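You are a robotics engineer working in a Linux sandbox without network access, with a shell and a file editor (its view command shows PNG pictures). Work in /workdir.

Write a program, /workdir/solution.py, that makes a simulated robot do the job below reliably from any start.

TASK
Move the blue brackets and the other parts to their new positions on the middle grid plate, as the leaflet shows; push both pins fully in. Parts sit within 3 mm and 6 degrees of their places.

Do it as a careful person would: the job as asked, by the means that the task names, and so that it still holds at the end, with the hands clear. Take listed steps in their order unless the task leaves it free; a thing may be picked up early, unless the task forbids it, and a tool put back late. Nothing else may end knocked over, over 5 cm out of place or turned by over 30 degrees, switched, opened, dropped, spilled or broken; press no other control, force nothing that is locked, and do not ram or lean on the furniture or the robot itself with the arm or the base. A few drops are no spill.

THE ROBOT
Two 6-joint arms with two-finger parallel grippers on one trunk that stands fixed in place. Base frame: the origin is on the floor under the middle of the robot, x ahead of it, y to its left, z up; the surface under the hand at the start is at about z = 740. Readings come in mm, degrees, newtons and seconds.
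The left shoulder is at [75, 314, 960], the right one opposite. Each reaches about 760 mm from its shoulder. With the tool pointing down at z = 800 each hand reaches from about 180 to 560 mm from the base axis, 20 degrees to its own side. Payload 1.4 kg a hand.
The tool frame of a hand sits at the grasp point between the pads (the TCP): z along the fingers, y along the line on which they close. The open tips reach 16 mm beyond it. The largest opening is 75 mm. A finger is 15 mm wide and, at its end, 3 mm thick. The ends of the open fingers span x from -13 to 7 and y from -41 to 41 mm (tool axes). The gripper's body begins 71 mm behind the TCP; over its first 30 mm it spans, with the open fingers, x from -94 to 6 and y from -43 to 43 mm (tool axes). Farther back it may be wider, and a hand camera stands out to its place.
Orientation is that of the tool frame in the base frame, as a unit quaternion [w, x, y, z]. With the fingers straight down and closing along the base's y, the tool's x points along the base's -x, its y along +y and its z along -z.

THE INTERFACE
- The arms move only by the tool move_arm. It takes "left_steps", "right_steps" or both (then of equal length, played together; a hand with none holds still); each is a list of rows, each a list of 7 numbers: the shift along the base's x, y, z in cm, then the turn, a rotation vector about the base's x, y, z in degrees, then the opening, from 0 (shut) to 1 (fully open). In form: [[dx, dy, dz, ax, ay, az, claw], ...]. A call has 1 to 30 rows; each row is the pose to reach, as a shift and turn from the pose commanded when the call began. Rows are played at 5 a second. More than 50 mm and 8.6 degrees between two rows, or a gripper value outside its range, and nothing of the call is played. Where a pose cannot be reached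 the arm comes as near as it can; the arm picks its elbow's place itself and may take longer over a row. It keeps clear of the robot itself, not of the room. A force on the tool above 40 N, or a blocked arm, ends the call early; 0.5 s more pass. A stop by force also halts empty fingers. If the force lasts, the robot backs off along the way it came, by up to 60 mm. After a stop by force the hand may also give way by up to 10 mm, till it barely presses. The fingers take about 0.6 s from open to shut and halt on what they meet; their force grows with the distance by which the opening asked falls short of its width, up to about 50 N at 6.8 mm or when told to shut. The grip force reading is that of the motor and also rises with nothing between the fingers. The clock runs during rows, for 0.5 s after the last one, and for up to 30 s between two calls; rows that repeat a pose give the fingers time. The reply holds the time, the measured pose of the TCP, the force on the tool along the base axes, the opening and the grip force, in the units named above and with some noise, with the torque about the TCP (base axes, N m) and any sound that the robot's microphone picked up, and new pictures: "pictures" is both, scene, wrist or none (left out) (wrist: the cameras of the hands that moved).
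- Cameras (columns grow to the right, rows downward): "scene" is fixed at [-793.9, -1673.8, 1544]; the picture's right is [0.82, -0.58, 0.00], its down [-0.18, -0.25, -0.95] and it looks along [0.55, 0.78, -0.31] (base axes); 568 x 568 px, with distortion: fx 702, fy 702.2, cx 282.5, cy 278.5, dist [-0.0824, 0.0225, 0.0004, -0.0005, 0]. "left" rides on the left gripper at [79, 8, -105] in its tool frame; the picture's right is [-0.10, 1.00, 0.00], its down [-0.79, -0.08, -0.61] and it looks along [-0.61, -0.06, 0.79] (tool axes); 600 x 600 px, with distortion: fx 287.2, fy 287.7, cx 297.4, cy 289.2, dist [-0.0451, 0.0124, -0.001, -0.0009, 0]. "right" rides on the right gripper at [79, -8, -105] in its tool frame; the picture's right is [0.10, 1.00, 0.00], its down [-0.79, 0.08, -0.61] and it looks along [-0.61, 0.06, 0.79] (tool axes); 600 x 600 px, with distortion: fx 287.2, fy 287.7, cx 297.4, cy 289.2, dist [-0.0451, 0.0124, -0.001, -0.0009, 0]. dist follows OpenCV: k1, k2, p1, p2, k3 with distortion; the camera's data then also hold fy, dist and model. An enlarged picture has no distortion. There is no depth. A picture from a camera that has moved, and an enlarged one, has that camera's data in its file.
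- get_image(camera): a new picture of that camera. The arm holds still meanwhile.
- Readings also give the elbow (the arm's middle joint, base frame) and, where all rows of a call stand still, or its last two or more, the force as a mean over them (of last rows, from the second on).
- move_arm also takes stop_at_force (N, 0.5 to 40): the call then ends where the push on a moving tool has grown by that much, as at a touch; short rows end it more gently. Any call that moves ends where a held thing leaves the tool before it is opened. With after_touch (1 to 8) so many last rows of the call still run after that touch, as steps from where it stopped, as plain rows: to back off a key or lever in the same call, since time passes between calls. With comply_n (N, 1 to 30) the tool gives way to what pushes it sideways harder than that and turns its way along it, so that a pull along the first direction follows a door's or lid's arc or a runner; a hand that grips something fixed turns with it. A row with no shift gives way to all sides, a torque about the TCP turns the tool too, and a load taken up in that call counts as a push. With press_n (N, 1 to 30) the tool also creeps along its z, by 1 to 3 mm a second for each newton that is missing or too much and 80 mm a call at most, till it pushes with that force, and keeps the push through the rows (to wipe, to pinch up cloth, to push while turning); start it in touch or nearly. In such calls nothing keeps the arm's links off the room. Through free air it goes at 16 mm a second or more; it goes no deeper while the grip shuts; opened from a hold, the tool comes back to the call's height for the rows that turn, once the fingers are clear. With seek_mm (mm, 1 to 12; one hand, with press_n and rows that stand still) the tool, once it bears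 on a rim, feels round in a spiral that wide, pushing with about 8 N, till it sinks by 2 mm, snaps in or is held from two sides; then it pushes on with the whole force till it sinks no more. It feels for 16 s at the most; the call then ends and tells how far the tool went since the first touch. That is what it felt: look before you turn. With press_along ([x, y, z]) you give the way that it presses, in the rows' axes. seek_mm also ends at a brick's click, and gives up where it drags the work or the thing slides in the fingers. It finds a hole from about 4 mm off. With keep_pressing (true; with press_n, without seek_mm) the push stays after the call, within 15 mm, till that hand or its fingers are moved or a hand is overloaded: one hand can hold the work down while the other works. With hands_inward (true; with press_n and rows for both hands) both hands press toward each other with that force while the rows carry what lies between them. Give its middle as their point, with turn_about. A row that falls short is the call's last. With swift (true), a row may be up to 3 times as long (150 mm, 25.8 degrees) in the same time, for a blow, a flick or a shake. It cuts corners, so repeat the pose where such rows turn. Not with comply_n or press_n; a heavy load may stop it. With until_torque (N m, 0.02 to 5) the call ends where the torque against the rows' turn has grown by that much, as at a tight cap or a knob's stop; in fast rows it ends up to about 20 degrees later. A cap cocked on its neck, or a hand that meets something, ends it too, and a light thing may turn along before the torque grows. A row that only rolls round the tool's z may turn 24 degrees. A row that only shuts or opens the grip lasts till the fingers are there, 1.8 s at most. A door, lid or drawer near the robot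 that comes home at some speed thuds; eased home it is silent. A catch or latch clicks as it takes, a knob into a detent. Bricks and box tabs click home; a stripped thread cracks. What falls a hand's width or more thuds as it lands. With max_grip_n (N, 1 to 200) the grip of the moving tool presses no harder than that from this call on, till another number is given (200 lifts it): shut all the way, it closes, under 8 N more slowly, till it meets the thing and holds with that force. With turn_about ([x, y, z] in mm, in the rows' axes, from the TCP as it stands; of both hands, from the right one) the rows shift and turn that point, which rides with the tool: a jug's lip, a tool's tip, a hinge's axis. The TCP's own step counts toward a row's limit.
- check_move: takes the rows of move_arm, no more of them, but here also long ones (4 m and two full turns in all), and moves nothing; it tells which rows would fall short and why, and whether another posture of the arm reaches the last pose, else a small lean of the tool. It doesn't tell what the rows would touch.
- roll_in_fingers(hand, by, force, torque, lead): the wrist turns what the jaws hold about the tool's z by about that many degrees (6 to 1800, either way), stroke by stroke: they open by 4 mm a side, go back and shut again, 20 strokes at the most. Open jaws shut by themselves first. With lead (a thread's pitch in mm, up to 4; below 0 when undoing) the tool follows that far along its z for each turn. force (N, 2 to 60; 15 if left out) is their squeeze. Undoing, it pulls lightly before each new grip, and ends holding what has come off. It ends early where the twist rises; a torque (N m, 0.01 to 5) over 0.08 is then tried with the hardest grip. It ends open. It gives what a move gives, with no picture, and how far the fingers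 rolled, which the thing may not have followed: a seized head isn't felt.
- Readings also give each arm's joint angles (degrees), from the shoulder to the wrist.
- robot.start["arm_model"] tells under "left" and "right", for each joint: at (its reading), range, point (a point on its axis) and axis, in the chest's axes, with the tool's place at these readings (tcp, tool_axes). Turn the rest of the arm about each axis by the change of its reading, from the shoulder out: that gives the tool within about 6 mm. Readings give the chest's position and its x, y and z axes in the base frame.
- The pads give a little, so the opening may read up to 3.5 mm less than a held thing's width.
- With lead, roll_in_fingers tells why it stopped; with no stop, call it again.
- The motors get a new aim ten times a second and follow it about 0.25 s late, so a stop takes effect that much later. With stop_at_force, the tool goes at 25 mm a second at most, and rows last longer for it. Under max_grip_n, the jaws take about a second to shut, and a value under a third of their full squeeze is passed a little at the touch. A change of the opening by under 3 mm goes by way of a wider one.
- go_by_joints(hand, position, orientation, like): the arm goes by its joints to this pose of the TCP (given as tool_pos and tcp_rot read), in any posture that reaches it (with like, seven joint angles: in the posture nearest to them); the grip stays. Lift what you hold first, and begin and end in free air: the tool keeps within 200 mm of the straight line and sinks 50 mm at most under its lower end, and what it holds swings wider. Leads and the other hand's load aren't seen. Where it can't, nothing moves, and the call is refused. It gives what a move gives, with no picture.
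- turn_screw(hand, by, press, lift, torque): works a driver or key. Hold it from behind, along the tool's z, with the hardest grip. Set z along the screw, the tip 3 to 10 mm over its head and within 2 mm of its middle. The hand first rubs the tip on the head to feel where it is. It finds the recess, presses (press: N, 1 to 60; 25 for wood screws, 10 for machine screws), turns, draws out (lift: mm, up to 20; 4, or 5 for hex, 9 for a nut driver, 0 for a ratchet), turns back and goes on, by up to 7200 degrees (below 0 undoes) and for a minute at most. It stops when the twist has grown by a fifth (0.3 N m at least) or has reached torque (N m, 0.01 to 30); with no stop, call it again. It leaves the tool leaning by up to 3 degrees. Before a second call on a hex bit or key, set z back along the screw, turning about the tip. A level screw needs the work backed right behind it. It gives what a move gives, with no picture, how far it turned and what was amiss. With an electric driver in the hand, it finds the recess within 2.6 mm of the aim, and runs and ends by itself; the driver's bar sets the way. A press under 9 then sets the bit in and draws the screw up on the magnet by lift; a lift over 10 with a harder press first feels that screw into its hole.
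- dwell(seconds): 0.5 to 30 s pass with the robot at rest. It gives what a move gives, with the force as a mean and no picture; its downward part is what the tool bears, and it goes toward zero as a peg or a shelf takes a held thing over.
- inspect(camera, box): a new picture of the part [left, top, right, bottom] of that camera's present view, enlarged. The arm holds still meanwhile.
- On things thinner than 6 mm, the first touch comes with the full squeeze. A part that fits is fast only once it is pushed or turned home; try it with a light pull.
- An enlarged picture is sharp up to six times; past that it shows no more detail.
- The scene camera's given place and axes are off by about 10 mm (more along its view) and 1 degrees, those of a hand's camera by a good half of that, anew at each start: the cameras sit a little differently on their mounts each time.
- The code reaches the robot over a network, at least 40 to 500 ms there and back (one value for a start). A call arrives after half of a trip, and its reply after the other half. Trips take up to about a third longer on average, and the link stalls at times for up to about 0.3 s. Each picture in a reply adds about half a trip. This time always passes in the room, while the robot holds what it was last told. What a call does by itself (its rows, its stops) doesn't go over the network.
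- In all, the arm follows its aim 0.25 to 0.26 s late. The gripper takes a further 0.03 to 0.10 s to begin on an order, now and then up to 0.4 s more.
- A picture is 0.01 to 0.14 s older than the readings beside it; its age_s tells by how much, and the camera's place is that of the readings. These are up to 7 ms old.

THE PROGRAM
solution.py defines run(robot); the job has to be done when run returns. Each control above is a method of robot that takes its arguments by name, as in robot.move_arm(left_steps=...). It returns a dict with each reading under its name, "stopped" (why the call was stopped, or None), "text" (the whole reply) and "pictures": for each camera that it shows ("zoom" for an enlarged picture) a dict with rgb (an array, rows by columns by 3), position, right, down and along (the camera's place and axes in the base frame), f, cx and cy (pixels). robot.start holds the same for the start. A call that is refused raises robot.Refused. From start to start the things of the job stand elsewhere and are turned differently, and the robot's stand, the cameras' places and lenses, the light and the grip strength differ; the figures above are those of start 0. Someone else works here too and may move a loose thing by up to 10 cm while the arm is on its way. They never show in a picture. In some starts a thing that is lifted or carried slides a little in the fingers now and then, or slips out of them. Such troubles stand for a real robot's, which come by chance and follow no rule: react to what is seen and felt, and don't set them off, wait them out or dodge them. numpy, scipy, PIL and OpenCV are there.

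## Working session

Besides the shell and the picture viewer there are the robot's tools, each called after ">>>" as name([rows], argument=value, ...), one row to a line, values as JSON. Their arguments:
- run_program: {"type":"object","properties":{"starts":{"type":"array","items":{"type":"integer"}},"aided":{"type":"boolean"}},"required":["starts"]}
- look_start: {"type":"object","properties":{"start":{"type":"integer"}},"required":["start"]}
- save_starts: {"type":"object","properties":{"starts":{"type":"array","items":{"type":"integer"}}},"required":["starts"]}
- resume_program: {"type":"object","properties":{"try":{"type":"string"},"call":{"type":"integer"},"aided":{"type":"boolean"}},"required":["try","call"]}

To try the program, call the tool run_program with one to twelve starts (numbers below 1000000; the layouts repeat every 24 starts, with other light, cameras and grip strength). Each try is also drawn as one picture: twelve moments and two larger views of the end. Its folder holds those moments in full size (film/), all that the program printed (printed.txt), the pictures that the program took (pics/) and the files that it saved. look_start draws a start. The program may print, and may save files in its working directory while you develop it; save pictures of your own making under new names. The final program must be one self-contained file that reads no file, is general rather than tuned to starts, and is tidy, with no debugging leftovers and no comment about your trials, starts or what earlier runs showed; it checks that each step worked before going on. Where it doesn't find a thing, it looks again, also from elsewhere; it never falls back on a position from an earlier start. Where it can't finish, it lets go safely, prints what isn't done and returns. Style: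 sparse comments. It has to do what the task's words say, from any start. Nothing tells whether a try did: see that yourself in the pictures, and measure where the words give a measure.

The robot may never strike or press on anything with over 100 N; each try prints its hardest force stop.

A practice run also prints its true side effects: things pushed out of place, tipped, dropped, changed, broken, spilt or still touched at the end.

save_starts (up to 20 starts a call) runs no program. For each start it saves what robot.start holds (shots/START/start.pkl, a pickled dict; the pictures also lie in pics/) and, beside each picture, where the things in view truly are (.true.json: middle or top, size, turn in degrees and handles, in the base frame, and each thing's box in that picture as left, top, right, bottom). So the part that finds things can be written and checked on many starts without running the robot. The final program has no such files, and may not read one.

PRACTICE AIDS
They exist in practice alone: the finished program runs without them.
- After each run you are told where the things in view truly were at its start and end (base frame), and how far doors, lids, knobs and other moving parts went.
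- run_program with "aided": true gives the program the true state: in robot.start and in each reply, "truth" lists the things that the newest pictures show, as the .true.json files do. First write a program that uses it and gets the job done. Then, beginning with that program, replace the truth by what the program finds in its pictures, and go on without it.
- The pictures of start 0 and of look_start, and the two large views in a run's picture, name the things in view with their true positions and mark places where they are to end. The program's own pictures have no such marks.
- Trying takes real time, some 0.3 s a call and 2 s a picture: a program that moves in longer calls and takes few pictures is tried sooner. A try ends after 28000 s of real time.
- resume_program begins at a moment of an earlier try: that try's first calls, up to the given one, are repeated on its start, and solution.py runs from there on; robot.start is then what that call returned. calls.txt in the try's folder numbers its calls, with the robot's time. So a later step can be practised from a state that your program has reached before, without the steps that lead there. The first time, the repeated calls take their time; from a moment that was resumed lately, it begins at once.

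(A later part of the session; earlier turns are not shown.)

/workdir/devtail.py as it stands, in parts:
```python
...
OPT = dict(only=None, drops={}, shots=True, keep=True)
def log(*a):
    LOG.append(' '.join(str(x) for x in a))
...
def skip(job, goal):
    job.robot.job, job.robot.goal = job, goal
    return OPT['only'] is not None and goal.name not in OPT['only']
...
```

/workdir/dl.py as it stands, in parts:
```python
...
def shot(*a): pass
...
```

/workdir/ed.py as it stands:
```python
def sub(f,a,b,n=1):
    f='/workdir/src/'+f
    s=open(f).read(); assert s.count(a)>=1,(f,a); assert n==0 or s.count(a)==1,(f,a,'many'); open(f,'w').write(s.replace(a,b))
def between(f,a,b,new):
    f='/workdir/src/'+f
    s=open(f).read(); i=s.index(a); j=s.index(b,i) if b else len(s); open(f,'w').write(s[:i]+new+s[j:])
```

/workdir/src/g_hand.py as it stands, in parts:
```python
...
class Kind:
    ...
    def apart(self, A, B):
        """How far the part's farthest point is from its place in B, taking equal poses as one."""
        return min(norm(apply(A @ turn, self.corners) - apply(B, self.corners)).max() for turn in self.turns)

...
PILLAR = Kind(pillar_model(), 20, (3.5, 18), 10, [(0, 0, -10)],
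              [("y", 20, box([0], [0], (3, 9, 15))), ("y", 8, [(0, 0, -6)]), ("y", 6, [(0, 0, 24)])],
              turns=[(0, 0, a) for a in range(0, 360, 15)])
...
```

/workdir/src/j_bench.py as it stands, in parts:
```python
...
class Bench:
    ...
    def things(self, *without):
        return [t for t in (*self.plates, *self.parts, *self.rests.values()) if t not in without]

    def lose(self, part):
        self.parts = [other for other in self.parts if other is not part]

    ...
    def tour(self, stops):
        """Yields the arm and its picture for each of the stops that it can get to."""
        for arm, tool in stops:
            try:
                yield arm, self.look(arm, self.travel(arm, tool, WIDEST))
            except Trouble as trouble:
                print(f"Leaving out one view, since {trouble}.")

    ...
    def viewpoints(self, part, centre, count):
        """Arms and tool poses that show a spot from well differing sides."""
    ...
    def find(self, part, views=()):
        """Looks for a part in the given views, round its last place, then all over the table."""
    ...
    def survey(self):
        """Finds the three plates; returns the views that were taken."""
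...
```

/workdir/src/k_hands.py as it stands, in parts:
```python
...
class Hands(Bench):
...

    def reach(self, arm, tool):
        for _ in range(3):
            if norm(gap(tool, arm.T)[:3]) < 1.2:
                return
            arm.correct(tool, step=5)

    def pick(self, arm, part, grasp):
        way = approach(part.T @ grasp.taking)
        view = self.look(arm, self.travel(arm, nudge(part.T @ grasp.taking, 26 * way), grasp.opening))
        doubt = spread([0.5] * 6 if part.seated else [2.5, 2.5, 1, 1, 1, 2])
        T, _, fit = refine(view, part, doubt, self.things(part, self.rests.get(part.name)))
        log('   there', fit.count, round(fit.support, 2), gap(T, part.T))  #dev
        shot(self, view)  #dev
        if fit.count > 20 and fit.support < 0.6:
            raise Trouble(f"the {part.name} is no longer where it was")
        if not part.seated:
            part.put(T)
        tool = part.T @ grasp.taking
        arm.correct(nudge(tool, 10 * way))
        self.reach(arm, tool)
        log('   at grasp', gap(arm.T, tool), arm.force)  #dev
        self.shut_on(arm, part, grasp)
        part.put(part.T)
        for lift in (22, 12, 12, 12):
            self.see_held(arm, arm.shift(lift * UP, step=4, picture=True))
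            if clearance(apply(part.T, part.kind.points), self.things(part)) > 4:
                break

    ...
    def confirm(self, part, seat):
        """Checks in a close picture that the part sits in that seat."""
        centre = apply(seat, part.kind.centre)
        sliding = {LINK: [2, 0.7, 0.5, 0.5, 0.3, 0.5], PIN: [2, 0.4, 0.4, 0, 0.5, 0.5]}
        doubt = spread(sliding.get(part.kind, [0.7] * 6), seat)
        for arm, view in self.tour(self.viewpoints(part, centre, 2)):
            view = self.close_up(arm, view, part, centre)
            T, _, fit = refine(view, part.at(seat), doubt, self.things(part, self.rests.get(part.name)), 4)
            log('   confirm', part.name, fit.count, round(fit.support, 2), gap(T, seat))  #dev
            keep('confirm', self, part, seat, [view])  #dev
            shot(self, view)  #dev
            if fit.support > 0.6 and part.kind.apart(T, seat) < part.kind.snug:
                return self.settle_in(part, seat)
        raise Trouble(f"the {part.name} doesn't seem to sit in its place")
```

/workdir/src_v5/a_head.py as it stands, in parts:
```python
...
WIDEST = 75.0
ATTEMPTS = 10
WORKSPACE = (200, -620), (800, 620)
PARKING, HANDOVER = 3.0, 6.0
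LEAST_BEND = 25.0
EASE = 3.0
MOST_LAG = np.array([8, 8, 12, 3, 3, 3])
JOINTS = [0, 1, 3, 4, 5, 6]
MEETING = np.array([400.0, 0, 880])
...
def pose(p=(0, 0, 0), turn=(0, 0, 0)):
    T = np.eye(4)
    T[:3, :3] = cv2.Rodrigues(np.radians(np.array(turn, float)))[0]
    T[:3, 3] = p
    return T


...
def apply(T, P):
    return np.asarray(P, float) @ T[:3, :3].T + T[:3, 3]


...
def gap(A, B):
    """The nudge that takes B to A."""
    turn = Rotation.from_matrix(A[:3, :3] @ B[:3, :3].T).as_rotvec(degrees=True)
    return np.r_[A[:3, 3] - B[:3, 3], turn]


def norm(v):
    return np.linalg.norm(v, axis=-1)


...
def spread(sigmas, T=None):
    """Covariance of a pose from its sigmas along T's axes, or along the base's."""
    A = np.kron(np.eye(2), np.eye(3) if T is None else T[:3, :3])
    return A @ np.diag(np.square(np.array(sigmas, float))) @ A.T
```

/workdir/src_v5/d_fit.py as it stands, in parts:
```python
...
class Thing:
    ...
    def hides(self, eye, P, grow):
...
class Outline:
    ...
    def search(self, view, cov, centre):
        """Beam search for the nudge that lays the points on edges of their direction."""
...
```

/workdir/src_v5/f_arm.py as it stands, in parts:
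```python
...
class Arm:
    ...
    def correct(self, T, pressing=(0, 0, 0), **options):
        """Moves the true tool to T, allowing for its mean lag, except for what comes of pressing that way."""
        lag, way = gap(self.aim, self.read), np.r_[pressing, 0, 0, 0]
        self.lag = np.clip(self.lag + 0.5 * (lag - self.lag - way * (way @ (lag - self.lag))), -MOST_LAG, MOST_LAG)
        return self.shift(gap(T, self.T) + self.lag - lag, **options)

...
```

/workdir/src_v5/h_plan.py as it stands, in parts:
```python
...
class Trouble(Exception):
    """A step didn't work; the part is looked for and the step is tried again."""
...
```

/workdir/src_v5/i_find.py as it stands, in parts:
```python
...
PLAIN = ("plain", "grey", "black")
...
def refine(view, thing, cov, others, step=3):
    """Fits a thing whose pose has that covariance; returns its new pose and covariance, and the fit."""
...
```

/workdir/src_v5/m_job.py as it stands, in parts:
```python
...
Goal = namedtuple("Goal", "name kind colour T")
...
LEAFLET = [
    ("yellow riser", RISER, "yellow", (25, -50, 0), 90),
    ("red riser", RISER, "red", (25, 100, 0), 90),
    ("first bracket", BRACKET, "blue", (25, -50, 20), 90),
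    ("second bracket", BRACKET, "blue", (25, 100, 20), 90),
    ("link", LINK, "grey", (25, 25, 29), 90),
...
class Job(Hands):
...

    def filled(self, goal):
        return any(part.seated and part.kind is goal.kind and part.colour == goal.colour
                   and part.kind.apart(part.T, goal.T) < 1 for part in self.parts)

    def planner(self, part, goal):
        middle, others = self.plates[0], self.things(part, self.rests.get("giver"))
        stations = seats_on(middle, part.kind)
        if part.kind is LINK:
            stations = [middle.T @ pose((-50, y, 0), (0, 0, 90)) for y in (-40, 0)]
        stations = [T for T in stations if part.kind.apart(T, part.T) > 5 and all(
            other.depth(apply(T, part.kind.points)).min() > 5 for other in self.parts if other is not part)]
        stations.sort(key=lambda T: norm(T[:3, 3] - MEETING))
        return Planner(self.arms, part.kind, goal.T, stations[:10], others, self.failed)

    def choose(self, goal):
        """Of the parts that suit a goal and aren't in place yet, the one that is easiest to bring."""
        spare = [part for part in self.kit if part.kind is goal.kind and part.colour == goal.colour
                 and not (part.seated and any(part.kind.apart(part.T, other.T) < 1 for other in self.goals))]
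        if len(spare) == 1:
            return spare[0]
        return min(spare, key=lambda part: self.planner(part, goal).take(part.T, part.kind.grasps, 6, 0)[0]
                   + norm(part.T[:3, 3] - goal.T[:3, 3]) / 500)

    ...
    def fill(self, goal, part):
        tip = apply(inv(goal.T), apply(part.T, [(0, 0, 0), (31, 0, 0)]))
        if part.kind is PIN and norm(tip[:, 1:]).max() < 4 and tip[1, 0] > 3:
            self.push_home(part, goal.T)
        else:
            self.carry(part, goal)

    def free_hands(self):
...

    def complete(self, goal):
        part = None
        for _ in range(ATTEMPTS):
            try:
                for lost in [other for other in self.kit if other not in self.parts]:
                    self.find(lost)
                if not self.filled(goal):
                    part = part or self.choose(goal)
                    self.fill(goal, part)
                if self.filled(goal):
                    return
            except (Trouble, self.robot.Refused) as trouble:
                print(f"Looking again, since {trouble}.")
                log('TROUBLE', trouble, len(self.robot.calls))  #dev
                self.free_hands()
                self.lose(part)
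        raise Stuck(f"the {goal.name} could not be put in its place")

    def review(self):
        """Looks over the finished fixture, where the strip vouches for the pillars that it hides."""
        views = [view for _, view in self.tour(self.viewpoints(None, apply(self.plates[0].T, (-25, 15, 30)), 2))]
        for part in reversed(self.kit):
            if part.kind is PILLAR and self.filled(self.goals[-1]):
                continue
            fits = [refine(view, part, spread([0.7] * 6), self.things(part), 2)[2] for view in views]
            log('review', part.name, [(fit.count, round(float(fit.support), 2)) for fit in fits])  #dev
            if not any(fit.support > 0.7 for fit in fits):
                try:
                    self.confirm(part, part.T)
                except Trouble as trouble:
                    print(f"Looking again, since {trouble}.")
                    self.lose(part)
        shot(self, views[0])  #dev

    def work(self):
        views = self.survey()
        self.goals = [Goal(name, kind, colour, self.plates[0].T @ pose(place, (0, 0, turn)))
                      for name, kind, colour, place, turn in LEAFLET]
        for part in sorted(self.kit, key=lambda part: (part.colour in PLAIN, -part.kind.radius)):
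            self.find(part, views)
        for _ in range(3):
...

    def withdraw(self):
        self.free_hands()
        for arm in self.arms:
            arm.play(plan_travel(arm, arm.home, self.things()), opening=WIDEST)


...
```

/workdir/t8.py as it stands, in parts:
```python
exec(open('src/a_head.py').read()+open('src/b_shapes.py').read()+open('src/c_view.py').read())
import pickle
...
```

```bash
cd /workdir; cat src/j_bench.py; cat devtail.py; cat ed.py lg.sh
```

```text
# ---------------------------------------------------------------- the bench: what is where

SIGHTLINES = (12, 250), (28, 250), (44, 250), (44, 340), (57, 300), (57, 400)
Verdict = namedtuple("Verdict", "score support T")


def holes_of(plate):
    return [piece for piece in plate.model if isinstance(piece, Ring)]


def seats_on(plate, kind):
    """The poses in which a part of this kind has its pegs in the plate's holes."""
    holes = [ring.centre for ring in holes_of(plate)]
    if kind is PILLAR:
        return [plate.T @ pose(hole) for hole in holes]
    return [plate.T @ pose((a + b) / 2, (0, 0, 90 * (a[0] == b[0]))) for a, b in itertools.combinations(holes, 2)
            if kind in (RISER, BRACKET) and norm(a - b) == PITCH]


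class Bench:
    """The scene as far as it is known, and the looking that keeps it so."""

    def __init__(self, robot):
        self.robot, self.rng = robot, np.random.default_rng(0)
        self.arms = [Arm(robot, hand) for hand in ("left", "right")]
        self.plates, self.parts, self.rests, self.goals = [], [], {}, []

    def things(self, *without):
        return [t for t in (*self.plates, *self.parts, *self.rests.values()) if t not in without]

    def lose(self, part):
        self.parts = [other for other in self.parts if other is not part]

    def check_hold(self, arm):
        if arm.held and arm.width < max(arm.held_width - 7, 1.5):
            part, arm.held, part.fell = arm.held, None, True
            self.lose(part)
            raise Trouble(f"the {part.name} slipped out of the fingers")

    def travel(self, arm, goal, opening=None, picture=True):
        for other in self.arms:
            if other is not arm and not other.held and norm(gap(other.T, other.home)[:3]) > 60:
                other.play(plan_travel(other, other.home, self.things()))
        arm.opening = arm.opening if opening is None else opening
        for _ in range(3):
            poses = plan_travel(arm, goal, self.things(arm.held))
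            reply = arm.play(poses + poses[-1:], picture=picture)
            if arm.held:
                arm.held.put(arm.T @ arm.grip)
                self.check_hold(arm)
            if reply["stopped"]:
                arm.shift(15 * UP)
            elif norm(gap(poses[-1], arm.read)[:3]) > 25:
                arm.unbend()
            else:
                arm.lag = 0.35 * gap(arm.aim, arm.read)
                return reply
        raise Trouble("the arm is blocked on its way")

    def calibrate(self, arm, view):
        """Finds the camera's place on its hand from the open fingers."""
        view.T = arm.mount
        fit = Fit(view, [Thing("fingers", finger_edges(arm.width), np.eye(4))], [], view.eye, arm.mount_cov, 3)
        log('cal', arm.hand, round(fit.support, 2), fit.nudge)  #dev
        if fit.support > 0.7:
            arm.mount, arm.mount_cov = inv(fit.move) @ arm.mount, 1.5 * fit.cov

    def look(self, arm, reply=None):
        """A picture, placed by the plates and the seated parts in it."""
        view = View(reply["pictures"][arm.hand]) if reply and arm.hand in reply["pictures"] else arm.snap()

        def follow():
            view.T, view.hand = arm.T @ arm.mount, Thing("hand", hand_model(round(arm.width)), arm.T, 2.0)
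            if arm.held:
                arm.held.put(arm.T @ arm.grip)

        follow()
        marks = self.plates + [part for part in self.parts if part.seated]
        for wider in (1, 12):
            fit = Fit(view, marks, [view.hand, *self.things(*marks)], arm.T[:3, 3], arm.doubt * wider, 7)
            if fit.count < 40 or fit.support > 0.65:
                break
        log('   look', arm.hand, fit.count, round(fit.support, 2), wider, gap(inv(fit.move) @ arm.T, arm.T))  #dev
        if fit.count >= 40 and fit.support > 0.55:
            arm.cov[21:, 21:] *= wider
            arm.learn(inv(fit.move) @ arm.T, np.linalg.inv(fit.info + np.linalg.inv(arm.doubt)))
            follow()
        view.cov = moved_pivot(arm.doubt, view.eye - arm.T[:3, 3]) + spread([0.2] * 3 + [0.03] * 3)
        view.white = arm.white = table_colour(view, [view.hand]) if arm.white is None else arm.white
        return view

    def tour(self, stops):
        """Yields the arm and its picture for each of the stops that it can get to."""
        for arm, tool in stops:
            try:
                yield arm, self.look(arm, self.travel(arm, tool, WIDEST))
            except Trouble as trouble:
                print(f"Leaving out one view, since {trouble}.")

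    def close_up(self, arm, view, part, centre):
        """An enlarged picture of the part's surroundings in the view that the arm has now."""
        size = min(view.rgb.shape[:2])
        half = min(max(view.f[0] * (part.kind.radius + 30) / norm(centre - view.eye), 70), size / 2)
        u, v = np.clip(view.project(centre), half, size - half)
        frame = [int(k) for k in (u - half, v - half, u + half, v + half)]
        zoom = View(self.robot.inspect(camera=arm.hand, box=frame)["pictures"]["zoom"])
        zoom.T, zoom.cov, zoom.hand, zoom.white = view.T @ inv(view.read) @ zoom.read, view.cov, view.hand, view.white
        return zoom

    def viewpoints(self, part, centre, count):
        """Arms and tool poses that show a spot from well differing sides."""
        options = []
        around = centre + box(*[(-5, 5)] * 2, [4])
        for arm, yaw, (slant, distance) in itertools.product(self.arms, range(-100, 101, 20), SIGHTLINES):
            ray = tool_turn(yaw, slant)[:3, 2]
            eye, tool = centre - distance * ray, tool_turn(yaw, slant - 18)
            tool[:3, 3] = eye - apply(tool, arm.mount[:3, 3])
            slack = arm.chain.slack(arm.chain.solve(tool))
            if slack > 2:
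                hidden = np.any([thing.hides(eye, around, 0) for thing in self.things(part)], 0).mean()
                cost = (hidden + np.exp(-slack / 5) + abs(yaw) / 400 + abs(slant - 30) / 150 + distance / 250
                        + norm(tool[:3, 3] - arm.aim[:3, 3]) / 1500)
                options.append((cost, arm, tool, ray))
        chosen = []
        while options and len(chosen) < count:
            chosen.append(min(options, key=lambda option: option[0] + sum(
                2 * np.exp(-norm(option[3] - ray) / 0.4) + 0.3 * (option[1] is not arm) for _, arm, _, ray in chosen)))
        return [(arm, tool) for _, arm, tool, _ in chosen]

    def overviews(self):
        """Arms and tool poses from which the whole table is seen, in rounds from differing places."""
        for x, z, lean, turn in ((430, 1000, 15, 0), (340, 1000, 3, 0), (470, 980, 22, 25), (460, 1000, 5, -25)):
            yield [(arm, pose((x, arm.side * y, z)) @ tool_turn(-arm.side * turn, lean))
                   for arm, row in ((self.arms[1], (60, 310)), (self.arms[0], (130, 380))) for y in row]

    def find_plate(self, views, size, colour):
        """Adds a plate with so many holes, if one of the views shows it."""
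        model, level = plate_model(*size), TABLE + 20
        corners = model[0].points[model[0].points[:, 2] > (-1 if colour == "grey" else -21)]
        turns = Rotation.from_rotvec(np.arange(-90, 90, 2)[:, None] * UP, degrees=True).as_matrix()
        found = []
        for view in views:
            hidden = widen(silhouette(view, [view.hand, *self.plates]), 4)
            for patch in patches(cv2.erode(np.uint8(coloured(view, colour) & ~hidden), None) > 0, 2500):
                rim = rim_of(view, widen(patch, 1), hidden)
                cost, places = misfit([rim], corners, turns, slack=4)
                T = as_poses(turns, places)[cost.argmin()]
                if abs(T[2, 3] - level) < 60:
                    T[:3, 3] = view.on_level(view.project(T[:3, 3]), level)[0]
                    found.append((cost.min() + 2 * (1 - rim.free.mean()), T, view))
        for cost, T, view in sorted(found, key=lambda option: option[0])[:3]:
            plate = Thing(colour, model, T)
            T, _, fit = refine(view, plate, spread([9, 9, 0, 0, 0, 3]), self.plates, 5)
            log('plate', colour, round(cost, 2), plate.T[:3, 3], T[:3, 3], fit.count, round(fit.support, 2))  #dev
            if fit.support > 0.6 and fit.count > 120:
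                plate.T = refine_in(views, plate.at(T), spread([3, 3, 0, 0, 0, 1]), self.plates, 5)[0]
                self.plates.append(plate)
                return

    def showing(self, view, part):
        """The patches that may be the part, and where it would be hidden."""
        scale = view.f[0] / norm(view.on_level([(view.rgb.shape[1] / 2, view.rgb.shape[0] / 3)], TABLE)[0] - view.eye)
        known = widen(silhouette(view, [other for other in self.parts if other is not part]), 1 + 1.5 * scale)
        hidden = widen(silhouette(view, [view.hand]), 2 + 3 * scale) | known
        own = coloured(view, part.colour)
        mask, tops = coloured(view, "plain") if part.colour in PLAIN else own, np.zeros_like(own)
        for plate in self.plates if part.colour in PLAIN else ():
            corners = box(*plate.solids[0].points[:, :2].max(0)[:, None] * (-1, 1), [0])
            spots = [*(ring.centre for ring in holes_of(plate)), *(corners - 9 * np.sign(corners))]
            top = silhouette(view, [Thing("top", [Solid(np.vstack([corners, corners - UP]) * 0.975)], plate.T)])
            hidden |= widen(silhouette(view, [plate]), 1 + 2 * scale) & ~top
            hidden |= silhouette(view, [Thing("hole", [HOLE], plate.T @ pose(spot)) for spot in spots])
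            if {part.colour, plate.name} == {"grey", "black"}:
                mask &= own | ~top
            else:
                tops |= top
        # On a plate a plain part may have the plate's own tone, so there its edges stand for it.
        edges = widen((view.edge_distance.min(0) == 0) & tops & ~hidden & ~widen(~mask | known, 1 + 3 * scale), 1)
        solid = cv2.morphologyEx(np.uint8(mask & ~hidden & ~tops), cv2.MORPH_OPEN, np.ones((2 + int(scale),) * 2))
        mask = edges | (solid > 0)
        glue = widen(mask, 1 + 2 * scale) | widen(edges, 9 * scale)
        return [patch for patch in patches(mask, 60 * scale ** 2, glue) if own[patch].mean() > 0.25], hidden

    def seats(self, kind):
        return ([T for plate in self.plates for T in seats_on(plate, kind)]
                + [goal.T for goal in self.goals if goal.kind is kind])

    def settle_in(self, part, T):
        """Notes where a part is, with what it must be resting on."""
        seat = min(self.seats(part.kind), key=lambda seat: norm(apply(seat - T, part.kind.centre)))
        near = part.kind.apart(T, seat) < part.kind.snug
        part.put(seat if near else T, near)
        self.lose(part)
        self.parts.append(part)
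        self.rests.pop(part.name, None)
        if part.kind is PIN and 0.2 < T[2, 0] < 0.4 and T[2, 3] < TABLE + 28:
            yaw = np.degrees(np.arctan2(T[1, 0], T[0, 0]))
            self.rests[part.name] = Thing("cradle", cradle_model(), pose((*T[:2, 3], TABLE), (0, 0, yaw)), 1.0)

    def find_seated(self, part, views):
        """Looks for the part in the holes of the plates."""
        seats = np.array(self.seats(part.kind))
        options = []
        for view in views:
            found, hidden = self.showing(view, part)
            for rim in (rim_of(view, patch, hidden) for patch in found):
                cost = misfit([rim], part.kind.body, seats[:, :3, :3], seats[:, :3, 3], 3)[0]
                options.append((cost.min() + 2 * (1 - rim.free.mean()), seats[cost.argmin()], view))
        for cost, seat, view in sorted(options, key=lambda option: option[0])[:3]:
            fit = refine(view, part.at(seat), spread([0.7] * 6), self.things(part), 2)[2]
            log('seated', part.name, round(cost, 2), seat[:3, 3], fit.count, round(fit.support, 2))  #dev
            if cost < 0.8 and fit.support > 0.6:
                self.settle_in(part, seat)
                return True
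        return False

    def flat_poses(self, part, views):
        """The two likeliest poses in which the views show the part lying flat on a plate."""
        hidden, found = [self.showing(view, part)[1] for view in views], []
        options = [option for plate in self.plates for option in lying_flat(views, hidden, part.kind, plate)]
        for _, T in sorted(options, key=lambda option: -option[0]):
            if (len(found) < 2 and all(part.kind.apart(T, other) > 20 for other in found)
                    and clearance(apply(T, part.kind.points), self.things(part)) > -4):
                log('   flat', round(float(_), 2), apply(T, part.kind.centre), T[:3, 0], T[:3, 2])  #dev
                found.append(T)
        return found

    def sightings(self, part, views, tried):
        """Rough poses at which the views may show the part, likeliest first."""
        def doubt(option):
            centre = apply(option[1], part.kind.centre)
            on_plate = any(plate.depth(np.array([[*centre[:2], TABLE + 10]]))[0] < 0 for plate in self.plates)
            return (option[0] + 0.4 * (on_plate and part.colour in PLAIN and part.T is None)
                    + 0.4 * sum(norm(centre - apply(T, part.kind.centre)) < 20 for T in tried))

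        options = list(zip((0.3, 0.6), self.flat_poses(part, views)))
        for view in views:
            found, hidden = self.showing(view, part)
            for patch in found:
                rim, uv = rim_of(view, patch, hidden), cv2.findNonZero(np.uint8(patch))[:, 0]
                spots = view.on_level(uv[::len(uv) // 50 + 1], TABLE + 20)
                middle = spots.mean(0)
                size = norm(spots - middle).max() / part.kind.radius
                if 0.15 < size < 2 and (WORKSPACE[0] < middle[:2]).all() and (middle[:2] < WORKSPACE[1]).all():
                    cost, T = guesses([rim], part.kind, 1)[0]
                    height = apply(T, part.kind.corners)[:, 2].min() - TABLE
                    drop, ray = height - np.clip(height, 0, 24), unit(apply(T, part.kind.centre) - view.eye)
                    options.append((cost + (1 - rim.free.mean()) + (drop / 50) ** 2, nudge(T, -drop * ray / ray[2])))
        options = sorted((option for option in options if option[0] < 1.5), key=doubt)
        log('sightings', part.name, [(round(float(doubt(o)), 2), o[1][:3, 3]) for o in options[:4]])  #dev
        return [T for _, T in options[:3]]

    def study(self, part, rough):
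        """Looks at a sighting from three sides; says whether it is the part, and notes its pose."""
        centre = apply(rough, part.kind.centre)
        views = [self.close_up(arm, view, part, centre) for arm, view in self.tour(self.viewpoints(part, centre, 3))]
        keep('study', self, part, rough, views)  #dev
        T = self.pose_from(views, part, rough)
        if T is not None:
            self.settle_in(part, T)
            shot(self, views[0])  #dev
        return T is not None

    def fillings(self, views, part, rough):
        """Poses in which the part fills its patches of colour near the rough pose."""
        options, shown = [], [self.showing(view, part) for view in views]
        for margin, count in ((10, 1), (3, 8)):
            rims = []
            for view, (found, hidden) in zip(views, shown):
                expected = widen(silhouette(view, [part.at(rough)]), margin * view.f[0] / norm(rough[:3, 3] - view.eye))
                inside = [(patch & expected).sum() for patch in found]
                if any(inside):
                    own = [patch for patch, n in zip(found, inside)
                           if n == max(inside) or n > 0.8 * patch.sum() and count > 1]
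                    rims.append(rim_of(view, np.any(own, 0), hidden))
            if rims:
                options = guesses(rims, part.kind, count)
                rough = options[0][1]
        return [T for _, T in options]

    def pose_from(self, views, part, rough):
        """The pose that the edges in the views bear out best, if one does; the search widens while none does."""
        others, centre = self.things(part, self.rests.get(part.name)), pose(part.kind.centre)
        close, wide = [2.5, 2.5, 2.5, 4, 4, 4], [part.kind.radius / 7, 5, 5, 10, 3, 3]

        def judge(T, sigmas):
            T, hits, count = refine_in(views, part.at(T), spread(sigmas, T), others, 5)
            sunk = max(-clearance(apply(T, part.kind.body), self.plates) - 2, 0)
            if sunk > 6 or any(twin.kind is part.kind and part.kind.apart(T, twin.T) < 12 for twin in self.parts):
                hits = 0
            log('   guess', T[:3, 3], T[:3, 2], round(hits - count * (0.45 + 0.03 * sunk)), round(hits / count, 2), count)  #dev
            return Verdict(hits - count * (0.45 + 0.03 * sunk), hits / count, T)

        def ranked(verdicts):
            return sorted(verdicts, key=lambda verdict: -verdict.score)

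        seeds = ranked(judge(T, close) for T in self.fillings(views, part, rough))
        verdicts = ranked([*seeds, judge(rough, close), *(judge(T, close) for T in self.flat_poses(part, views)), *(
            judge(goal.T, wide) for goal in self.goals
            if goal.kind is part.kind and norm(gap(goal.T, rough)[:2]) < part.kind.radius + 20)])
        for seed in seeds[:3]:
            if verdicts[0].support < 0.9:
                rolled = [seed.T @ centre @ pose(turn=(roll, 0, 0)) @ inv(centre) for roll in range(0, 180, 30)]
                verdicts = ranked(verdicts + [judge(T, wide) for T in rolled])
        return verdicts[0].T if verdicts[0].support > 0.8 and verdicts[0].score > 40 else None

    def find(self, part, views=()):
        """Looks for a part in the given views, round its last place, then all over the table."""
        self.lose(part)
        rounds, tried = list(self.overviews()), []
        if views:
            rounds.append(rounds.pop(0))
        if part.T is not None:
            if not part.fell and self.study(part, part.T):
                return
            spot = np.r_[apply(part.T, part.kind.centre)[:2], TABLE + 70]
            rounds.insert(0, self.viewpoints(part, spot, 2))
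        for stops in [(), *rounds]:
            views = [view for _, view in self.tour(stops)] or views
            keep('views', self, part, None, views)  #dev
            if part.kind in (RISER, BRACKET, PILLAR) and part.T is None and self.find_seated(part, views):
                return
            for rough in self.sightings(part, views, tried):
                if self.study(part, rough):
                    return
                tried.append(rough)
        raise Stuck(f"the {part.name} is nowhere to be seen")

    def survey(self):
        """Finds the three plates; returns the views that were taken."""
        for arm in self.arms:
            self.calibrate(arm, View(self.robot.start["pictures"][arm.hand]))
        views = []
        for stops in self.overviews():
            for arm, tool in stops:
                reply = self.travel(arm, tool, WIDEST)
                self.calibrate(arm, View(reply["pictures"][arm.hand]))
                if not self.plates:
                    self.find_plate([self.look(arm, reply)], (4, 6), "grey")
                if self.plates:
                    views.append(self.look(arm, reply))
            for _ in range(3 - len(self.plates)):
                self.find_plate(views, (4, 3), "black")
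            if len(self.plates) == 3:
                return views
        raise Stuck("the three grid plates aren't to be seen")


import pickle, time, traceback
np.set_printoptions(precision=1, suppress=True, linewidth=170)
LOG = []
SHOTS = []
KEPT = []
OPT = dict(only=None, drops={}, shots=True, keep=True)
def log(*a):
    LOG.append(' '.join(str(x) for x in a))
def dump_view(v):
    return dict(rgb=v.rgb.astype(np.uint8), f=v.f, c=v.c, dist=v.dist, T=v.T, cov=v.cov, white=v.white, tool=v.hand.T, hand=v.hand.model[0].points[:, 1].max())
def keep(tag, job, part, T, views):
    if OPT['keep'] and views:
        truth = job.robot.truth
        pickle.dump(dict(tag=tag, part=part.name, T=T, last=part.T, views=[dump_view(v) for v in views], plates=[p.T for p in job.plates], truth=truth,
                         parts={p.name: (p.T, p.seated) for p in job.parts}, rests={k: r.T for k, r in job.rests.items()}), open(f'k{len(KEPT):03d}_{tag}.pkl', 'wb'))
        LOG.append(f'   [kept {len(KEPT)} {tag}]'); KEPT.append(1)
def shot(job, view):
    if not OPT['shots']: return
    im = (255 * (view.rgb / 255) ** .7).astype(np.uint8)
    im = cv2.resize(im, None, fx=1.5, fy=1.5, interpolation=cv2.INTER_CUBIC)
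    o = Outline(view, job.plates + job.parts, [view.hand] + [r for k, r in job.rests.items() if k == 'giver'], np.zeros(3), 5)
    if len(o.uv):
        off, w = o.measure(view, 2.5)
        for p, f, ww in zip(o.uv, off, w):
            q = (p + .5) * 1.5 - .5
            cv2.circle(im, (int(q[0] * 16), int(q[1] * 16)), 10, (0, 255, 0) if ww > 0 and abs(f) < .8 else (255, 0, 255), -1, cv2.LINE_AA, 4)
    im = np.ascontiguousarray(im[::-1, ::-1, ::-1])
    SHOTS.append(1)
    cv2.putText(im, str(len(SHOTS)), (160, 230), 0, 1, (255, 255, 255), 2)
    cv2.imwrite(f's{len(SHOTS):03d}.jpg', im, [1, 88])
    LOG[-1] += f' [shot {len(SHOTS)}]'
def describe(g, T, target):
    tool = T @ g.taking
    to = 'lay down' if target is None else f'MEET {target.taker.hand} w{target.grasp.width} at {apply(target.grasp.holding, PAD)}' if isinstance(target, Meeting) else str(target[:3, 3])
    return f"c{g.cost:.1f} w{g.width} at{apply(g.taking, PAD)} from {T[:3, 3]} z{tool[:3, 2]} tilt{np.degrees(np.arcsin(tool[2, 1])):.0f} to {to}"
def skip(job, goal):
    job.robot.job, job.robot.goal = job, goal
    return OPT['only'] is not None and goal.name not in OPT['only']
class Spy:
    """Logs calls; with OPT['drops'] it lets go of a carried part on purpose, to test the recovery."""
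    def __init__(s, robot):
        s.robot, s.start, s.Refused, s.calls, s.truth, s.job, s.goal = robot, robot.start, robot.Refused, [], None, None, None
        s.rng = np.random.default_rng(int(abs(robot.start['left_tool_pos'][0]) * 10 + abs(robot.start['right_tool_pos'][1]) * 1000) + OPT.get('seed', 0))
    def __getattr__(s, name):
        def call(**kw):
            if name == 'move_arm' and s.job and OPT['drops'].get(s.goal.name, 0) > 0:
                for arm in s.job.arms:
                    rows = kw.get(arm.hand + '_steps')
                    if rows and arm.held and len(rows) > 5 and rows[0][6] == 0 and (norm(np.array(rows[-1][:3])) > 5 or s.rng.random() < .25):
                        OPT['drops'][s.goal.name] -= 1
                        k = int(s.rng.integers(max(2, int(OPT.get('late', 0) * min(len(rows), 23))), min(len(rows), 23)))
                        rows = [list(r) for r in rows[:k]] + [list(rows[k - 1]) for _ in range(7)]
                        for r in rows[k - 1:k + 2]: r[6] = min((arm.width + 9) / 75, 1)
                        r = s.robot.move_arm(**{arm.hand + '_steps': rows}, pictures='none')
                        r = dict(r, stopped='test drop'); s.calls.append((name, kw, r, []))
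                        LOG.append(f'   !! call {len(s.calls)} TEST DROP at {r[arm.hand + "_tool_pos"]} w {r[arm.hand + "_gripper_width"]}')
                        return r
            r = getattr(s.robot, name)(**kw)
            if r.get('truth'): s.truth = r['truth']
            s.calls.append((name, kw, {k: v for k, v in r.items() if k != 'pictures'}, list(r.get('pictures', {}))))
            if r.get('stopped') or 'heard' in r['text'] or 'sound' in r['text'] or 'out of reach' in r['text']:
                LOG.append(f'   !! call {len(s.calls)} ' + str(r.get('stopped'))[:150] + ' | ' + ' '.join(l for l in r['text'].split('\n') if 'heard' in l or 'sound' in l or 'out of reach' in l)[:200])
            return r
        return call
plain_run = run
def run(robot):
    spy = Spy(robot)
    try:
        plain_run(spy)
    except Exception:
        traceback.print_exc(); LOG.append(traceback.format_exc())
    finally:
        open('log.txt', 'w').write('\n'.join(LOG) + '\n')
        pickle.dump(spy.calls, open('calls.pkl', 'wb'))
def sub(f,a,b,n=1):
    f='/workdir/src/'+f
    s=open(f).read(); assert s.count(a)>=1,(f,a); assert n==0 or s.count(a)==1,(f,a,'many'); open(f,'w').write(s.replace(a,b))
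def between(f,a,b,new):
    f='/workdir/src/'+f
    s=open(f).read(); i=s.index(a); j=s.index(b,i) if b else len(s); open(f,'w').write(s[:i]+new+s[j:])
#!/bin/bash
# lg.sh run [pattern to drop]
grep -v "${2:-   look\|   held\|   off\|guess\|^cal\|^seated\|views\]\|^plate\|at grasp\|pushed}" runs/$1/log.txt | sed 's/  */ /g' | cut -c1-${3:-210}
```

```bash
cd /workdir; ls runs | tail -5; ls runs/022* | head -30; python3 - <<'E'
import glob,re,numpy as np
rows=[]
for f in sorted(glob.glob('runs/*/log.txt')+glob.glob('runs/*/*/log.txt')):
    L=open(f).read().splitlines()
    name=None
    for i,l in enumerate(L):
        if '->' in l and 'call' in l: name=l.split('->')[0].strip()
        m=re.search(r'at grasp \[(.*?)\] \[(.*?)\]',l)
        if m:
            g=np.array(m.group(1).split(),float);F=np.array(m.group(2).split(),float)
            rows.append((np.linalg.norm(g[:3]),f,name,g[:3],F, [x for x in L[i+1:i+4] if 'shut' in x or 'TROUBLE' in x]))
rows.sort(key=lambda r:-r[0])
print(len(rows))
for r in rows[:40]: print(round(r[0],1),*r[1:5], [re.sub(' +',' ',x)[-60:] for x in r[5]])
E
```

```text
023_start62
023_start63
023_start66
023_start69
023_start71
runs/022_start145:
calls.pkl
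calls.txt
film
film.png
k000_views.pkl
k001_views.pkl
k002_views.pkl
k003_views.pkl
k004_views.pkl
k005_views.pkl
k006_views.pkl
k007_views.pkl
k008_study.pkl
k009_views.pkl
k010_study.pkl
k011_views.pkl
k012_study.pkl
k013_views.pkl
k014_study.pkl
k015_confirm.pkl
k016_confirm.pkl
k017_confirm.pkl
k018_confirm.pkl
k019_confirm.pkl
k020_confirm.pkl
k021_confirm.pkl
k022_confirm.pkl
k023_confirm.pkl
k024_confirm.pkl
790
8.2 runs/023_start53/log.txt first pin [ 0.2 -2.   7.9] [ 0.1  5.5 29.7] ['hut [ -8. -10. 8.7 -3.3 1.4 -0.6] [-2.3 2.4 29.2] 0.0 for 16', "TROUBLE the fingers didn't get hold of the first pin 189"]
8.0 runs/023_start53/log.txt first pin [-2.3 -2.4  7.3] [-5.   3.2 39.1] [' shut [-8.4 -5.2 5.5 -2. 1.7 1.3] [ 2. 1.7 -1.6] 21.4 for 16']
5.7 runs/016_start16/log.txt second bracket [-2.  -5.3 -0.1] [2.  0.8 4.6] [' shut [ 2.3 1.1 -0.1 0.1 -0.4 -0.2] [1.5 0.7 3.4] 0.0 for 29', "ROUBLE the fingers didn't get hold of the second bracket 204"]
4.5 runs/021_start140/log.txt third bracket [-1.7  0.8 -4.1] [ 4.2  0.1 -0.1] ['ut [-1.4 1.1 -3.9 -0.2 0.3 0.3] [ 0.6 -1.4 -0.5] 27.9 for 28']
4.5 runs/023_start71/log.txt strip [-1.5  2.4  3.5] [-1.9 -0.8 17.6] ['hut [ 1.6 6.2 3.5 2.2 -0.5 0.6] [-1.1 -0.3 17. ] 49.0 for 50']
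4.4 runs/019_start25/log.txt link [-2.3 -0.9 -3.6] [ 4.8 -1.7 -2. ] ['ut [-0.8 -0.9 -3.5 -0. 0.2 -0. ] [-0.3 -0.2 0.8] 11.8 for 12']
4.3 runs/013_start6/log.txt None [-1.4 -0.3 -4.1] [3.5 1.8 0.2] [' shut [-0.4 -0.7 -2.6 -0.1 -0.2 -0.1] [3.9 1.2 0.9] 49.0']
4.2 runs/020_start115/log.txt strip [-1.5 -1.1 -3.8] [ 3.8  2.1 -0.7] ['ut [-0.6 -1.4 -2.2 0.2 0. -0.2] [-3.4 -1.3 -0.3] 49.4 for 50']
4.1 runs/023_start50/log.txt second pin [-3.3  0.7  2.4] [-9.2  1.4 18.3] [' shut [ 1. -1.2 0.6 -0. -0.3 0.1] [-7.1 1.4 8.5] 14.7 for 16']
4.1 runs/023_start59/log.txt first pin [0.2 0.  4.1] [-7.1 -2.8 24. ] [' shut [ 3.2 0.9 0.3 -0.1 -0.7 0.5] [-2. 0. 11.7] 0.1 for 8', "TROUBLE the fingers didn't get hold of the first pin 264"]
4.0 runs/022_start156/log.txt third bracket [-1.7  0.5 -3.6] [ 4.5  0.7 -0.6] ['ut [-1.7 0.3 -3.7 -0.1 0.4 -0.1] [ 1.2 -0.1 0. ] 27.8 for 28']
3.8 runs/019_start25/log.txt strip [2.4 0.6 2.9] [-3.9 -1.8  0.2] ['shut [ 1.5 0.6 1.4 0.1 -0.3 0.2] [-3.1 -0.3 0.3] 49.0 for 50']
3.7 runs/013_start9/log.txt None [2.4 2.6 1.2] [-7.5 -4.9 22. ] [' shut [ 4.7 6.2 1.4 1.5 -1.2 0.4] [-0.1 -0.2 5.6] 14.4']
3.7 runs/022_start153/log.txt strip [-1.1 -1.4 -3.2] [ 2.9  1.6 -0.8] ['shut [ 0.3 -1.1 -1.8 -0.2 0.2 0.2] [1.8 0.1 0. ] 49.1 for 50']
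3.4 runs/020_start116/log.txt strip [-0.3 -0.1 -3.4] [ 4.8 -3.   0.8] ['hut [ 0.8 -1.1 -1.8 -0. -0. -0.1] [-1.9 1. -1.1] 49.1 for 50']
3.4 runs/022_start156/log.txt strip [-1.1 -0.7 -3.1] [ 5.3  2.9 -1.5] ['shut [-1.4 -0.7 -3.3 0.2 0.1 -0.3] [5.2 1.7 0.4] 49.4 for 50']
3.4 runs/020_start116/log.txt third bracket [-1.   0.1 -3.2] [-0.5 -0.4 -1.2] ['shut [-1.5 0.5 -2.8 -0. 0.1 0.1] [ 4.4 -0.2 0.1] 27.8 for 28']
3.3 runs/019_start24/log.txt strip [-1.3  0.8 -2.9] [ 4.2 -1.3 -0.6] ['hut [-0.1 0.6 -1.4 -0. 0.1 -0.2] [ 4.5 -0.6 1.4] 48.7 for 50']
3.2 runs/019_start20/log.txt first pin [ 0.1 -0.5  3.2] [-5.5 -2.2 16.5] [' shut [ 2.5 1.6 -0.9 0.4 -0.2 0.1] [-2.3 0. 7.6] 0.0 for 8', "TROUBLE the fingers didn't get hold of the first pin 263"]
3.2 runs/019_start25/log.txt third bracket [2.8 1.6 0.3] [-3.8 -0.9 -0.1] ['hut [ 2. 1.4 0. -0.1 -0.1 -0.1] [-1.3 -0.1 -0.2] 27.7 for 28']
3.2 runs/021_start121/log.txt first pin [-1.4  0.4  2.8] [ 6.2 -0.3 16.1] ['shut [-3.9 0.5 3.1 -0.1 1.2 -0.1] [ 1.1 -0.6 11. ] 6.8 for 8']
3.1 runs/023_start52/log.txt first pin [-0.9 -0.4  2.9] [-3.5 -6.8 12.3] ['t [ 1.9 -0.5 1.6 -0.3 -0.7 0.3] [ 0.2 -3.4 10.3] 14.5 for 16']
3.0 runs/013_start5/log.txt None [2.3 1.5 1.2] [-1.3  0.   2.4] [' shut [ 2.2 0.8 1.6 -0. -0.9 0. ] [-1.5 -0.2 1.8] 14.7']
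2.9 runs/017_start15/log.txt yellow riser [-0.3 -0.9 -2.7] [-1.   0.1 -1.7] ['ut [ 0.8 -0.8 -1.1 -0. -0.1 0.1] [-0.4 -0.4 0.3] 27.6 for 28']
2.8 runs/019_start25/log.txt second pin [1.4 0.9 2.3] [-4.8 -0.2 27.2] [' shut [ 4.9 2.7 2.2 0.8 -1.3 0.1] [-4. 1. 24.] 6.5 for 8']
2.8 runs/020_start98/log.txt strip [-0.9 -0.8 -2.5] [ 3.6  2.5 -1.4] ['t [-0.1 -0.5 -4.1 0.1 -0.1 -0.2] [ 0.9 -0.8 0.5] 49.5 for 50']
2.7 runs/020_start97/log.txt second pin [-1.5 -0.1  2.3] [-3.7  0.5 23.4] ['ut [ 1.1 -0.6 2.1 -0.1 -0.5 -0.1] [-2.5 -0.4 20.4] 6.6 for 8']
2.7 runs/021_start140/log.txt second pin [1.8 1.8 1. ] [-0.5 -0.5  1.9] ['shut [ 1.3 1.7 0.7 0.1 -0.1 0.2] [-1.5 -0.6 0.8] 14.6 for 16']
2.6 runs/017_start15/log.txt red riser [-1.3 -0.1 -2.3] [1.4 0.6 1.3] ['hut [-0.6 -0.1 -1.8 0.1 0.4 -0.2] [-4.4 0.2 0.7] 19.8 for 20']
2.6 runs/023_start69/log.txt second pillar [-0.1 -1.3  2.3] [-3.6  0.7  3.8] ['hut [-0.1 -1.2 2.2 -0.4 -0.1 -0.2] [-1.8 1. 2.8] 18.6 for 20']
2.6 runs/014_start13/log.txt first pin [2.3 1.  0.7] [-0.3  0.4  7.1] ['shut [ 1.5 0.1 0.3 -0. -0.4 0.2] [-1.4 -0.4 2.4] 14.7 for 16']
2.6 runs/023_start66/log.txt second pillar [-0.6 -0.4  2.5] [ 0.9 -3.7  7.8] ['shut [-0.5 0.2 1.4 0.6 0.7 -0.5] [-0.8 -0.6 4.5] 18.6 for 20']
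2.6 runs/014_start14/log.txt red riser [-2.5  0.3 -0.5] [-6.  -0.5  6.3] [' shut [-0.9 0.8 1.1 0.2 0.4 0. ] [-7.3 -1.2 6.6] 30.0 for 28']
2.5 runs/019_start43/log.txt red riser [ 0.6 -2.4 -0.6] [-3.2  2.   0.8] ['t [-0.8 -2.9 -0.8 -0.6 0.2 -0.2] [ 3.4 -1.8 2.2] 27.6 for 28']
2.5 runs/019_start25/log.txt strip [ 2.2 -0.3  1.2] [-5.5  0.2  1.5] ['shut [ 9.1 -3.1 6.9 -1.2 -2. -0.1] [-1.8 0.7 4.2] 0.1 for 50', "TROUBLE the fingers didn't get hold of the strip 446"]
2.5 runs/013_start2/log.txt None [-1.  -0.1 -2.3] [ 1.  -1.5 -0.6] [' shut [ 0. 0.3 -2.4 0.2 0.2 -0.3] [-0.7 1. 0.2] 27.7']
2.5 runs/021_start121/log.txt second pin [0.4 2.2 1.1] [-12.9   8.3  26.1] ['shut [ 4.2 1.8 0.3 0.6 -1.3 -0.1] [-1.2 0.1 3.7] 14.4 for 16']
2.5 runs/014_start13/log.txt link [-0.2 -2.4  0.6] [-1.2  3.   1.3] ['shut [-0.1 -2.6 1. -0.4 0.1 -0.2] [-1.4 2.1 0.1] 11.8 for 12']
2.5 runs/013_start8/log.txt None [-1.2  0.5 -2.1] [ 2.9 -0.5 -0.7] [' shut [-0.7 -0.1 -1.1 -0. 0.3 0.4] [-3.8 -0.1 -0.1] 27.7']
2.4 runs/023_start52/log.txt first pin [1.  0.7 2.1] [-8.1 -1.3 27.4] [' shut [ 2.2 1.6 2.2 0.8 -0.5 0.3] [-6. -1.7 25.1] 6.4 for 8']
```

```bash
cd /workdir; python3 - <<'E'
from ed import *
sub('k_hands.py',"if fit.support > 0.6 and part.kind.apart(T, seat) < part.kind.snug:","if fit.support > 0.82 and part.kind.apart(T, seat) < part.kind.snug:")
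between('k_hands.py',"    def reach(self, arm, tool):","    def pick(",'''    def reach(self, arm, tool):
        for k in range(3):
            miss = norm(gap(tool, arm.T)[:3])
            if miss < 1.2:
                return
            if k > 0 and miss > 6:
                raise Trouble("something is in the way of the fingers")
            arm.correct(tool, step=5)

''')
sub('a_head.py',"ATTEMPTS = 10\n","ROUNDS, ATTEMPTS = 4, 6\n")
between('m_job.py',"    def filled(self, goal):","    def planner(",'''    def fills(self, part, goal):
        return (part in self.parts and part.seated and (part.kind, part.colour) == (goal.kind, goal.colour)
                and part.kind.apart(part.T, goal.T) < 1)

    def filled(self, goal):
        return any(self.fills(part, goal) for part in self.kit)

    def placed(self, part):
        return any(self.fills(part, goal) for goal in self.goals)

''')
between('m_job.py',"        spare = [part for part in self.kit if","        if len(spare) == 1:",'''        spare = [part for part in self.kit
                 if (part.kind, part.colour) == (goal.kind, goal.colour) and not self.placed(part)]
''')
between('m_job.py',"    def complete(self, goal):","    def withdraw(",'''    def complete(self, goal):
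        """Works at one step of the leaflet; says whether it is done."""
        if skip(self, goal): return True  #dev
        part = None
        for _ in range(ATTEMPTS):
            try:
                for lost in [other for other in self.kit if other not in self.parts]:
                    self.find(lost)
                if not self.filled(goal):
                    part = part or self.choose(goal)
                    self.fill(goal, part)
                if self.filled(goal):
                    return True
            except (Trouble, self.robot.Refused) as trouble:
                print(f"Looking again, since {trouble}.")
                log('TROUBLE', trouble, len(self.robot.calls))  #dev
                self.free_hands()
                self.lose(part)
        return False

    def review(self, closely):
        """Looks over what has been placed, where the strip vouches for the pillars that it hides."""
        stops = [] if closely else self.viewpoints(None, apply(self.plates[0].T, (-25, 15, 30)), 2)
        views = [view for _, view in self.tour(stops)]
        for part in filter(self.placed, reversed(self.kit)):
            if part.kind is PILLAR and self.filled(self.goals[-1]):
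                continue
            fits = [refine(view, part, spread([0.7] * 6), self.things(part), 2)[2] for view in views]
            log('review', part.name, [(fit.count, round(float(fit.support), 2)) for fit in fits])  #dev
            if not any(fit.support > 0.7 for fit in fits):
                try:
                    self.confirm(part, part.T)
                except Trouble as trouble:
                    print(f"Looking again, since {trouble}.")
                    self.lose(part)
        for view in views[:1]: shot(self, view)  #dev

    def work(self):
        views = self.survey()
        self.goals = [Goal(name, kind, colour, self.plates[0].T @ pose(place, (0, 0, turn)))
                      for name, kind, colour, place, turn in LEAFLET]
        for part in sorted(self.kit, key=lambda part: (part.colour in PLAIN, -part.kind.radius)):
            self.find(part, views)
        for _ in range(ROUNDS):
            finished = all(self.complete(goal) for goal in self.goals)
            if OPT['only']: return  #dev
            self.review(closely=not finished)
            if all(map(self.filled, self.goals)):
                return

''')
E
python3 build.py; python3 - <<'E'
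import glob,re,numpy as np
v=[]
for f in sorted(glob.glob('/workdir/runs/02[0-3]*/log.txt')):
    for l in open(f):
        m=re.match(r'\s+confirm (.*?) (\d+) ([\d.]+) \[(.*?)\]',l)
        if m: v.append((float(m.group(3)),int(m.group(2)),m.group(1),f[14:27],m.group(4)))
v.sort()
print(len(v))
for x in v[:30]: print(x)
E
grep -h "^review" runs/022*/log.txt | python3 -c "
import sys,re
r=[(max(float(x) for x in re.findall(r', ([\d.]+)\)',l)),l.strip()) for l in sys.stdin]
r.sort()
for x in r[:10]: print(x)"
```

```text
1856 lines
429
(0.0, 17, 'second pillar', '020_start116/', '0. 0. 0. 0. 0. 0.')
(0.12, 24, 'second pillar', '020_start116/', ' 1.5 -0.6  1.7  0.2  0.4  0. ')
(0.22, 411, 'first bracket', '020_start101/', '0.2 0.  0.  0.  0.3 0. ')
(0.3, 302, 'link', '022_start151/', ' 0.7  0.1  0.3  0.  -0.   0.1')
(0.32, 299, 'link', '022_start151/', ' 0.2 -2.3 -0.1 -0.  -0.   0. ')
(0.34, 425, 'first bracket', '020_start101/', '-0.3 -0.6 -0.6  0.4  0.1 -0.2')
(0.49, 99, 'second pin', '023_start50/l', '-6.4  0.3 -0.7  0.  -0.1 -0.2')
(0.49, 312, 'strip', '020_start116/', '-0.3 -1.4  0.3  1.1 -0.3  0.6')
(0.49, 314, 'strip', '020_start116/', '-0.2 -1.1  0.2  1.1 -0.4  0.7')
(0.49, 316, 'strip', '020_start116/', ' 0.3  0.6  0.2  0.6 -0.2  0. ')
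(0.5, 311, 'strip', '020_start116/', '-0.7 -1.3  0.4  0.9 -0.3 -0. ')
(0.5, 315, 'strip', '020_start116/', ' 0.  -1.3  0.4  1.3 -0.3  0.9')
(0.53, 313, 'strip', '020_start116/', '-0.3  0.8  0.1  1.1 -0.4 -0.6')
(0.54, 311, 'strip', '020_start116/', '-0.9  0.6 -0.2  1.4 -0.5 -1.3')
(0.55, 115, 'second pin', '023_start62/l', '-8.1  0.4 -0.6  0.  -0.2 -0.3')
(0.58, 113, 'first pin', '023_start59/l', '-7.2  0.1 -0.5  0.  -0.2 -0.4')
(0.59, 105, 'second pin', '023_start63/l', '-1.3  0.3 -0.   0.   0.  -0.1')
(0.6, 314, 'strip', '020_start116/', '-0.   0.3 -0.3  0.8 -0.2 -0.4')
(0.63, 104, 'second pin', '023_start50/l', '-2.  -0.2  0.   0.  -0.  -0.1')
(0.63, 106, 'second pin', '023_start69/l', '-1.3  0.2 -0.2  0.  -0.  -0.1')
(0.63, 312, 'strip', '020_start116/', '-0.7  0.6 -0.   1.3 -0.4 -1.3')
(0.63, 314, 'strip', '020_start116/', '-0.4  0.6 -0.1  0.9 -0.2 -0.7')
(0.64, 107, 'second pin', '023_start62/l', '-1.6  0.3 -0.1  0.  -0.  -0.1')
(0.67, 110, 'first pin', '023_start59/l', '-5.3  0.1 -0.3  0.  -0.  -0.1')
(0.68, 105, 'second pin', '023_start69/l', '-5.3  0.  -0.3  0.  -0.   0. ')
(0.7, 108, 'second pin', '022_start148/', '-4.9  0.2 -0.3 -0.   0.  -0.1')
(0.7, 114, 'second pin', '023_start69/l', '-7.6  0.1 -0.5  0.  -0.5 -0.8')
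(0.7, 299, 'link', '023_start52/l', ' 0.7 -1.  -0.2 -0.1 -0.5  0.4')
(0.72, 113, 'second pin', '023_start63/l', '-7.4  0.6 -0.6 -0.  -0.2 -0.2')
(0.73, 116, 'second pin', '022_start148/', '-7.7  0.2 -0.3  0.  -0.4 -0.6')
(0.86, 'review second bracket [(136, 0.86), (96, 0.81)]')
(0.89, 'review third bracket [(138, 0.89), (87, 0.83)]')
(0.89, 'review third bracket [(202, 0.84), (169, 0.89)]')
(0.9, 'review first pin [(42, 0.9), (37, 0.89)]')
(0.9, 'review second bracket [(146, 0.9), (91, 0.81)]')
(0.9, 'review third bracket [(145, 0.9), (97, 0.84)]')
(0.91, 'review first bracket [(145, 0.91), (94, 0.84)]')
(0.91, 'review third bracket [(140, 0.91), (96, 0.84)]')
(0.92, 'review first bracket [(139, 0.92), (181, 0.87)]')
(0.92, 'review first bracket [(140, 0.92), (91, 0.86)]')
```

```bash
cd /workdir; python3 - <<'E'
from ed import *
sub('a_head.py',"EASE = 3.0\n","EASE = 3.0\nSURE = 0.82\n")
sub('k_hands.py',"if fit.support > 0.82 and","if fit.support > SURE and")
sub('m_job.py',"if not any(fit.support > 0.7 for fit in fits):","if not any(fit.support > SURE for fit in fits):")
E
python3 build.py; cp -r src src_v6; grep -n "#dev\|log(\|shot(\|keep(\|OPT\|skip(" solution.py; awk 'length>120' solution.py | wc -l; python3 -m pyflakes solution.py 2>&1 | head; python3 -c "import solution"
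```

```text
1857 lines
0
python3.13: No module named pyflakes
```

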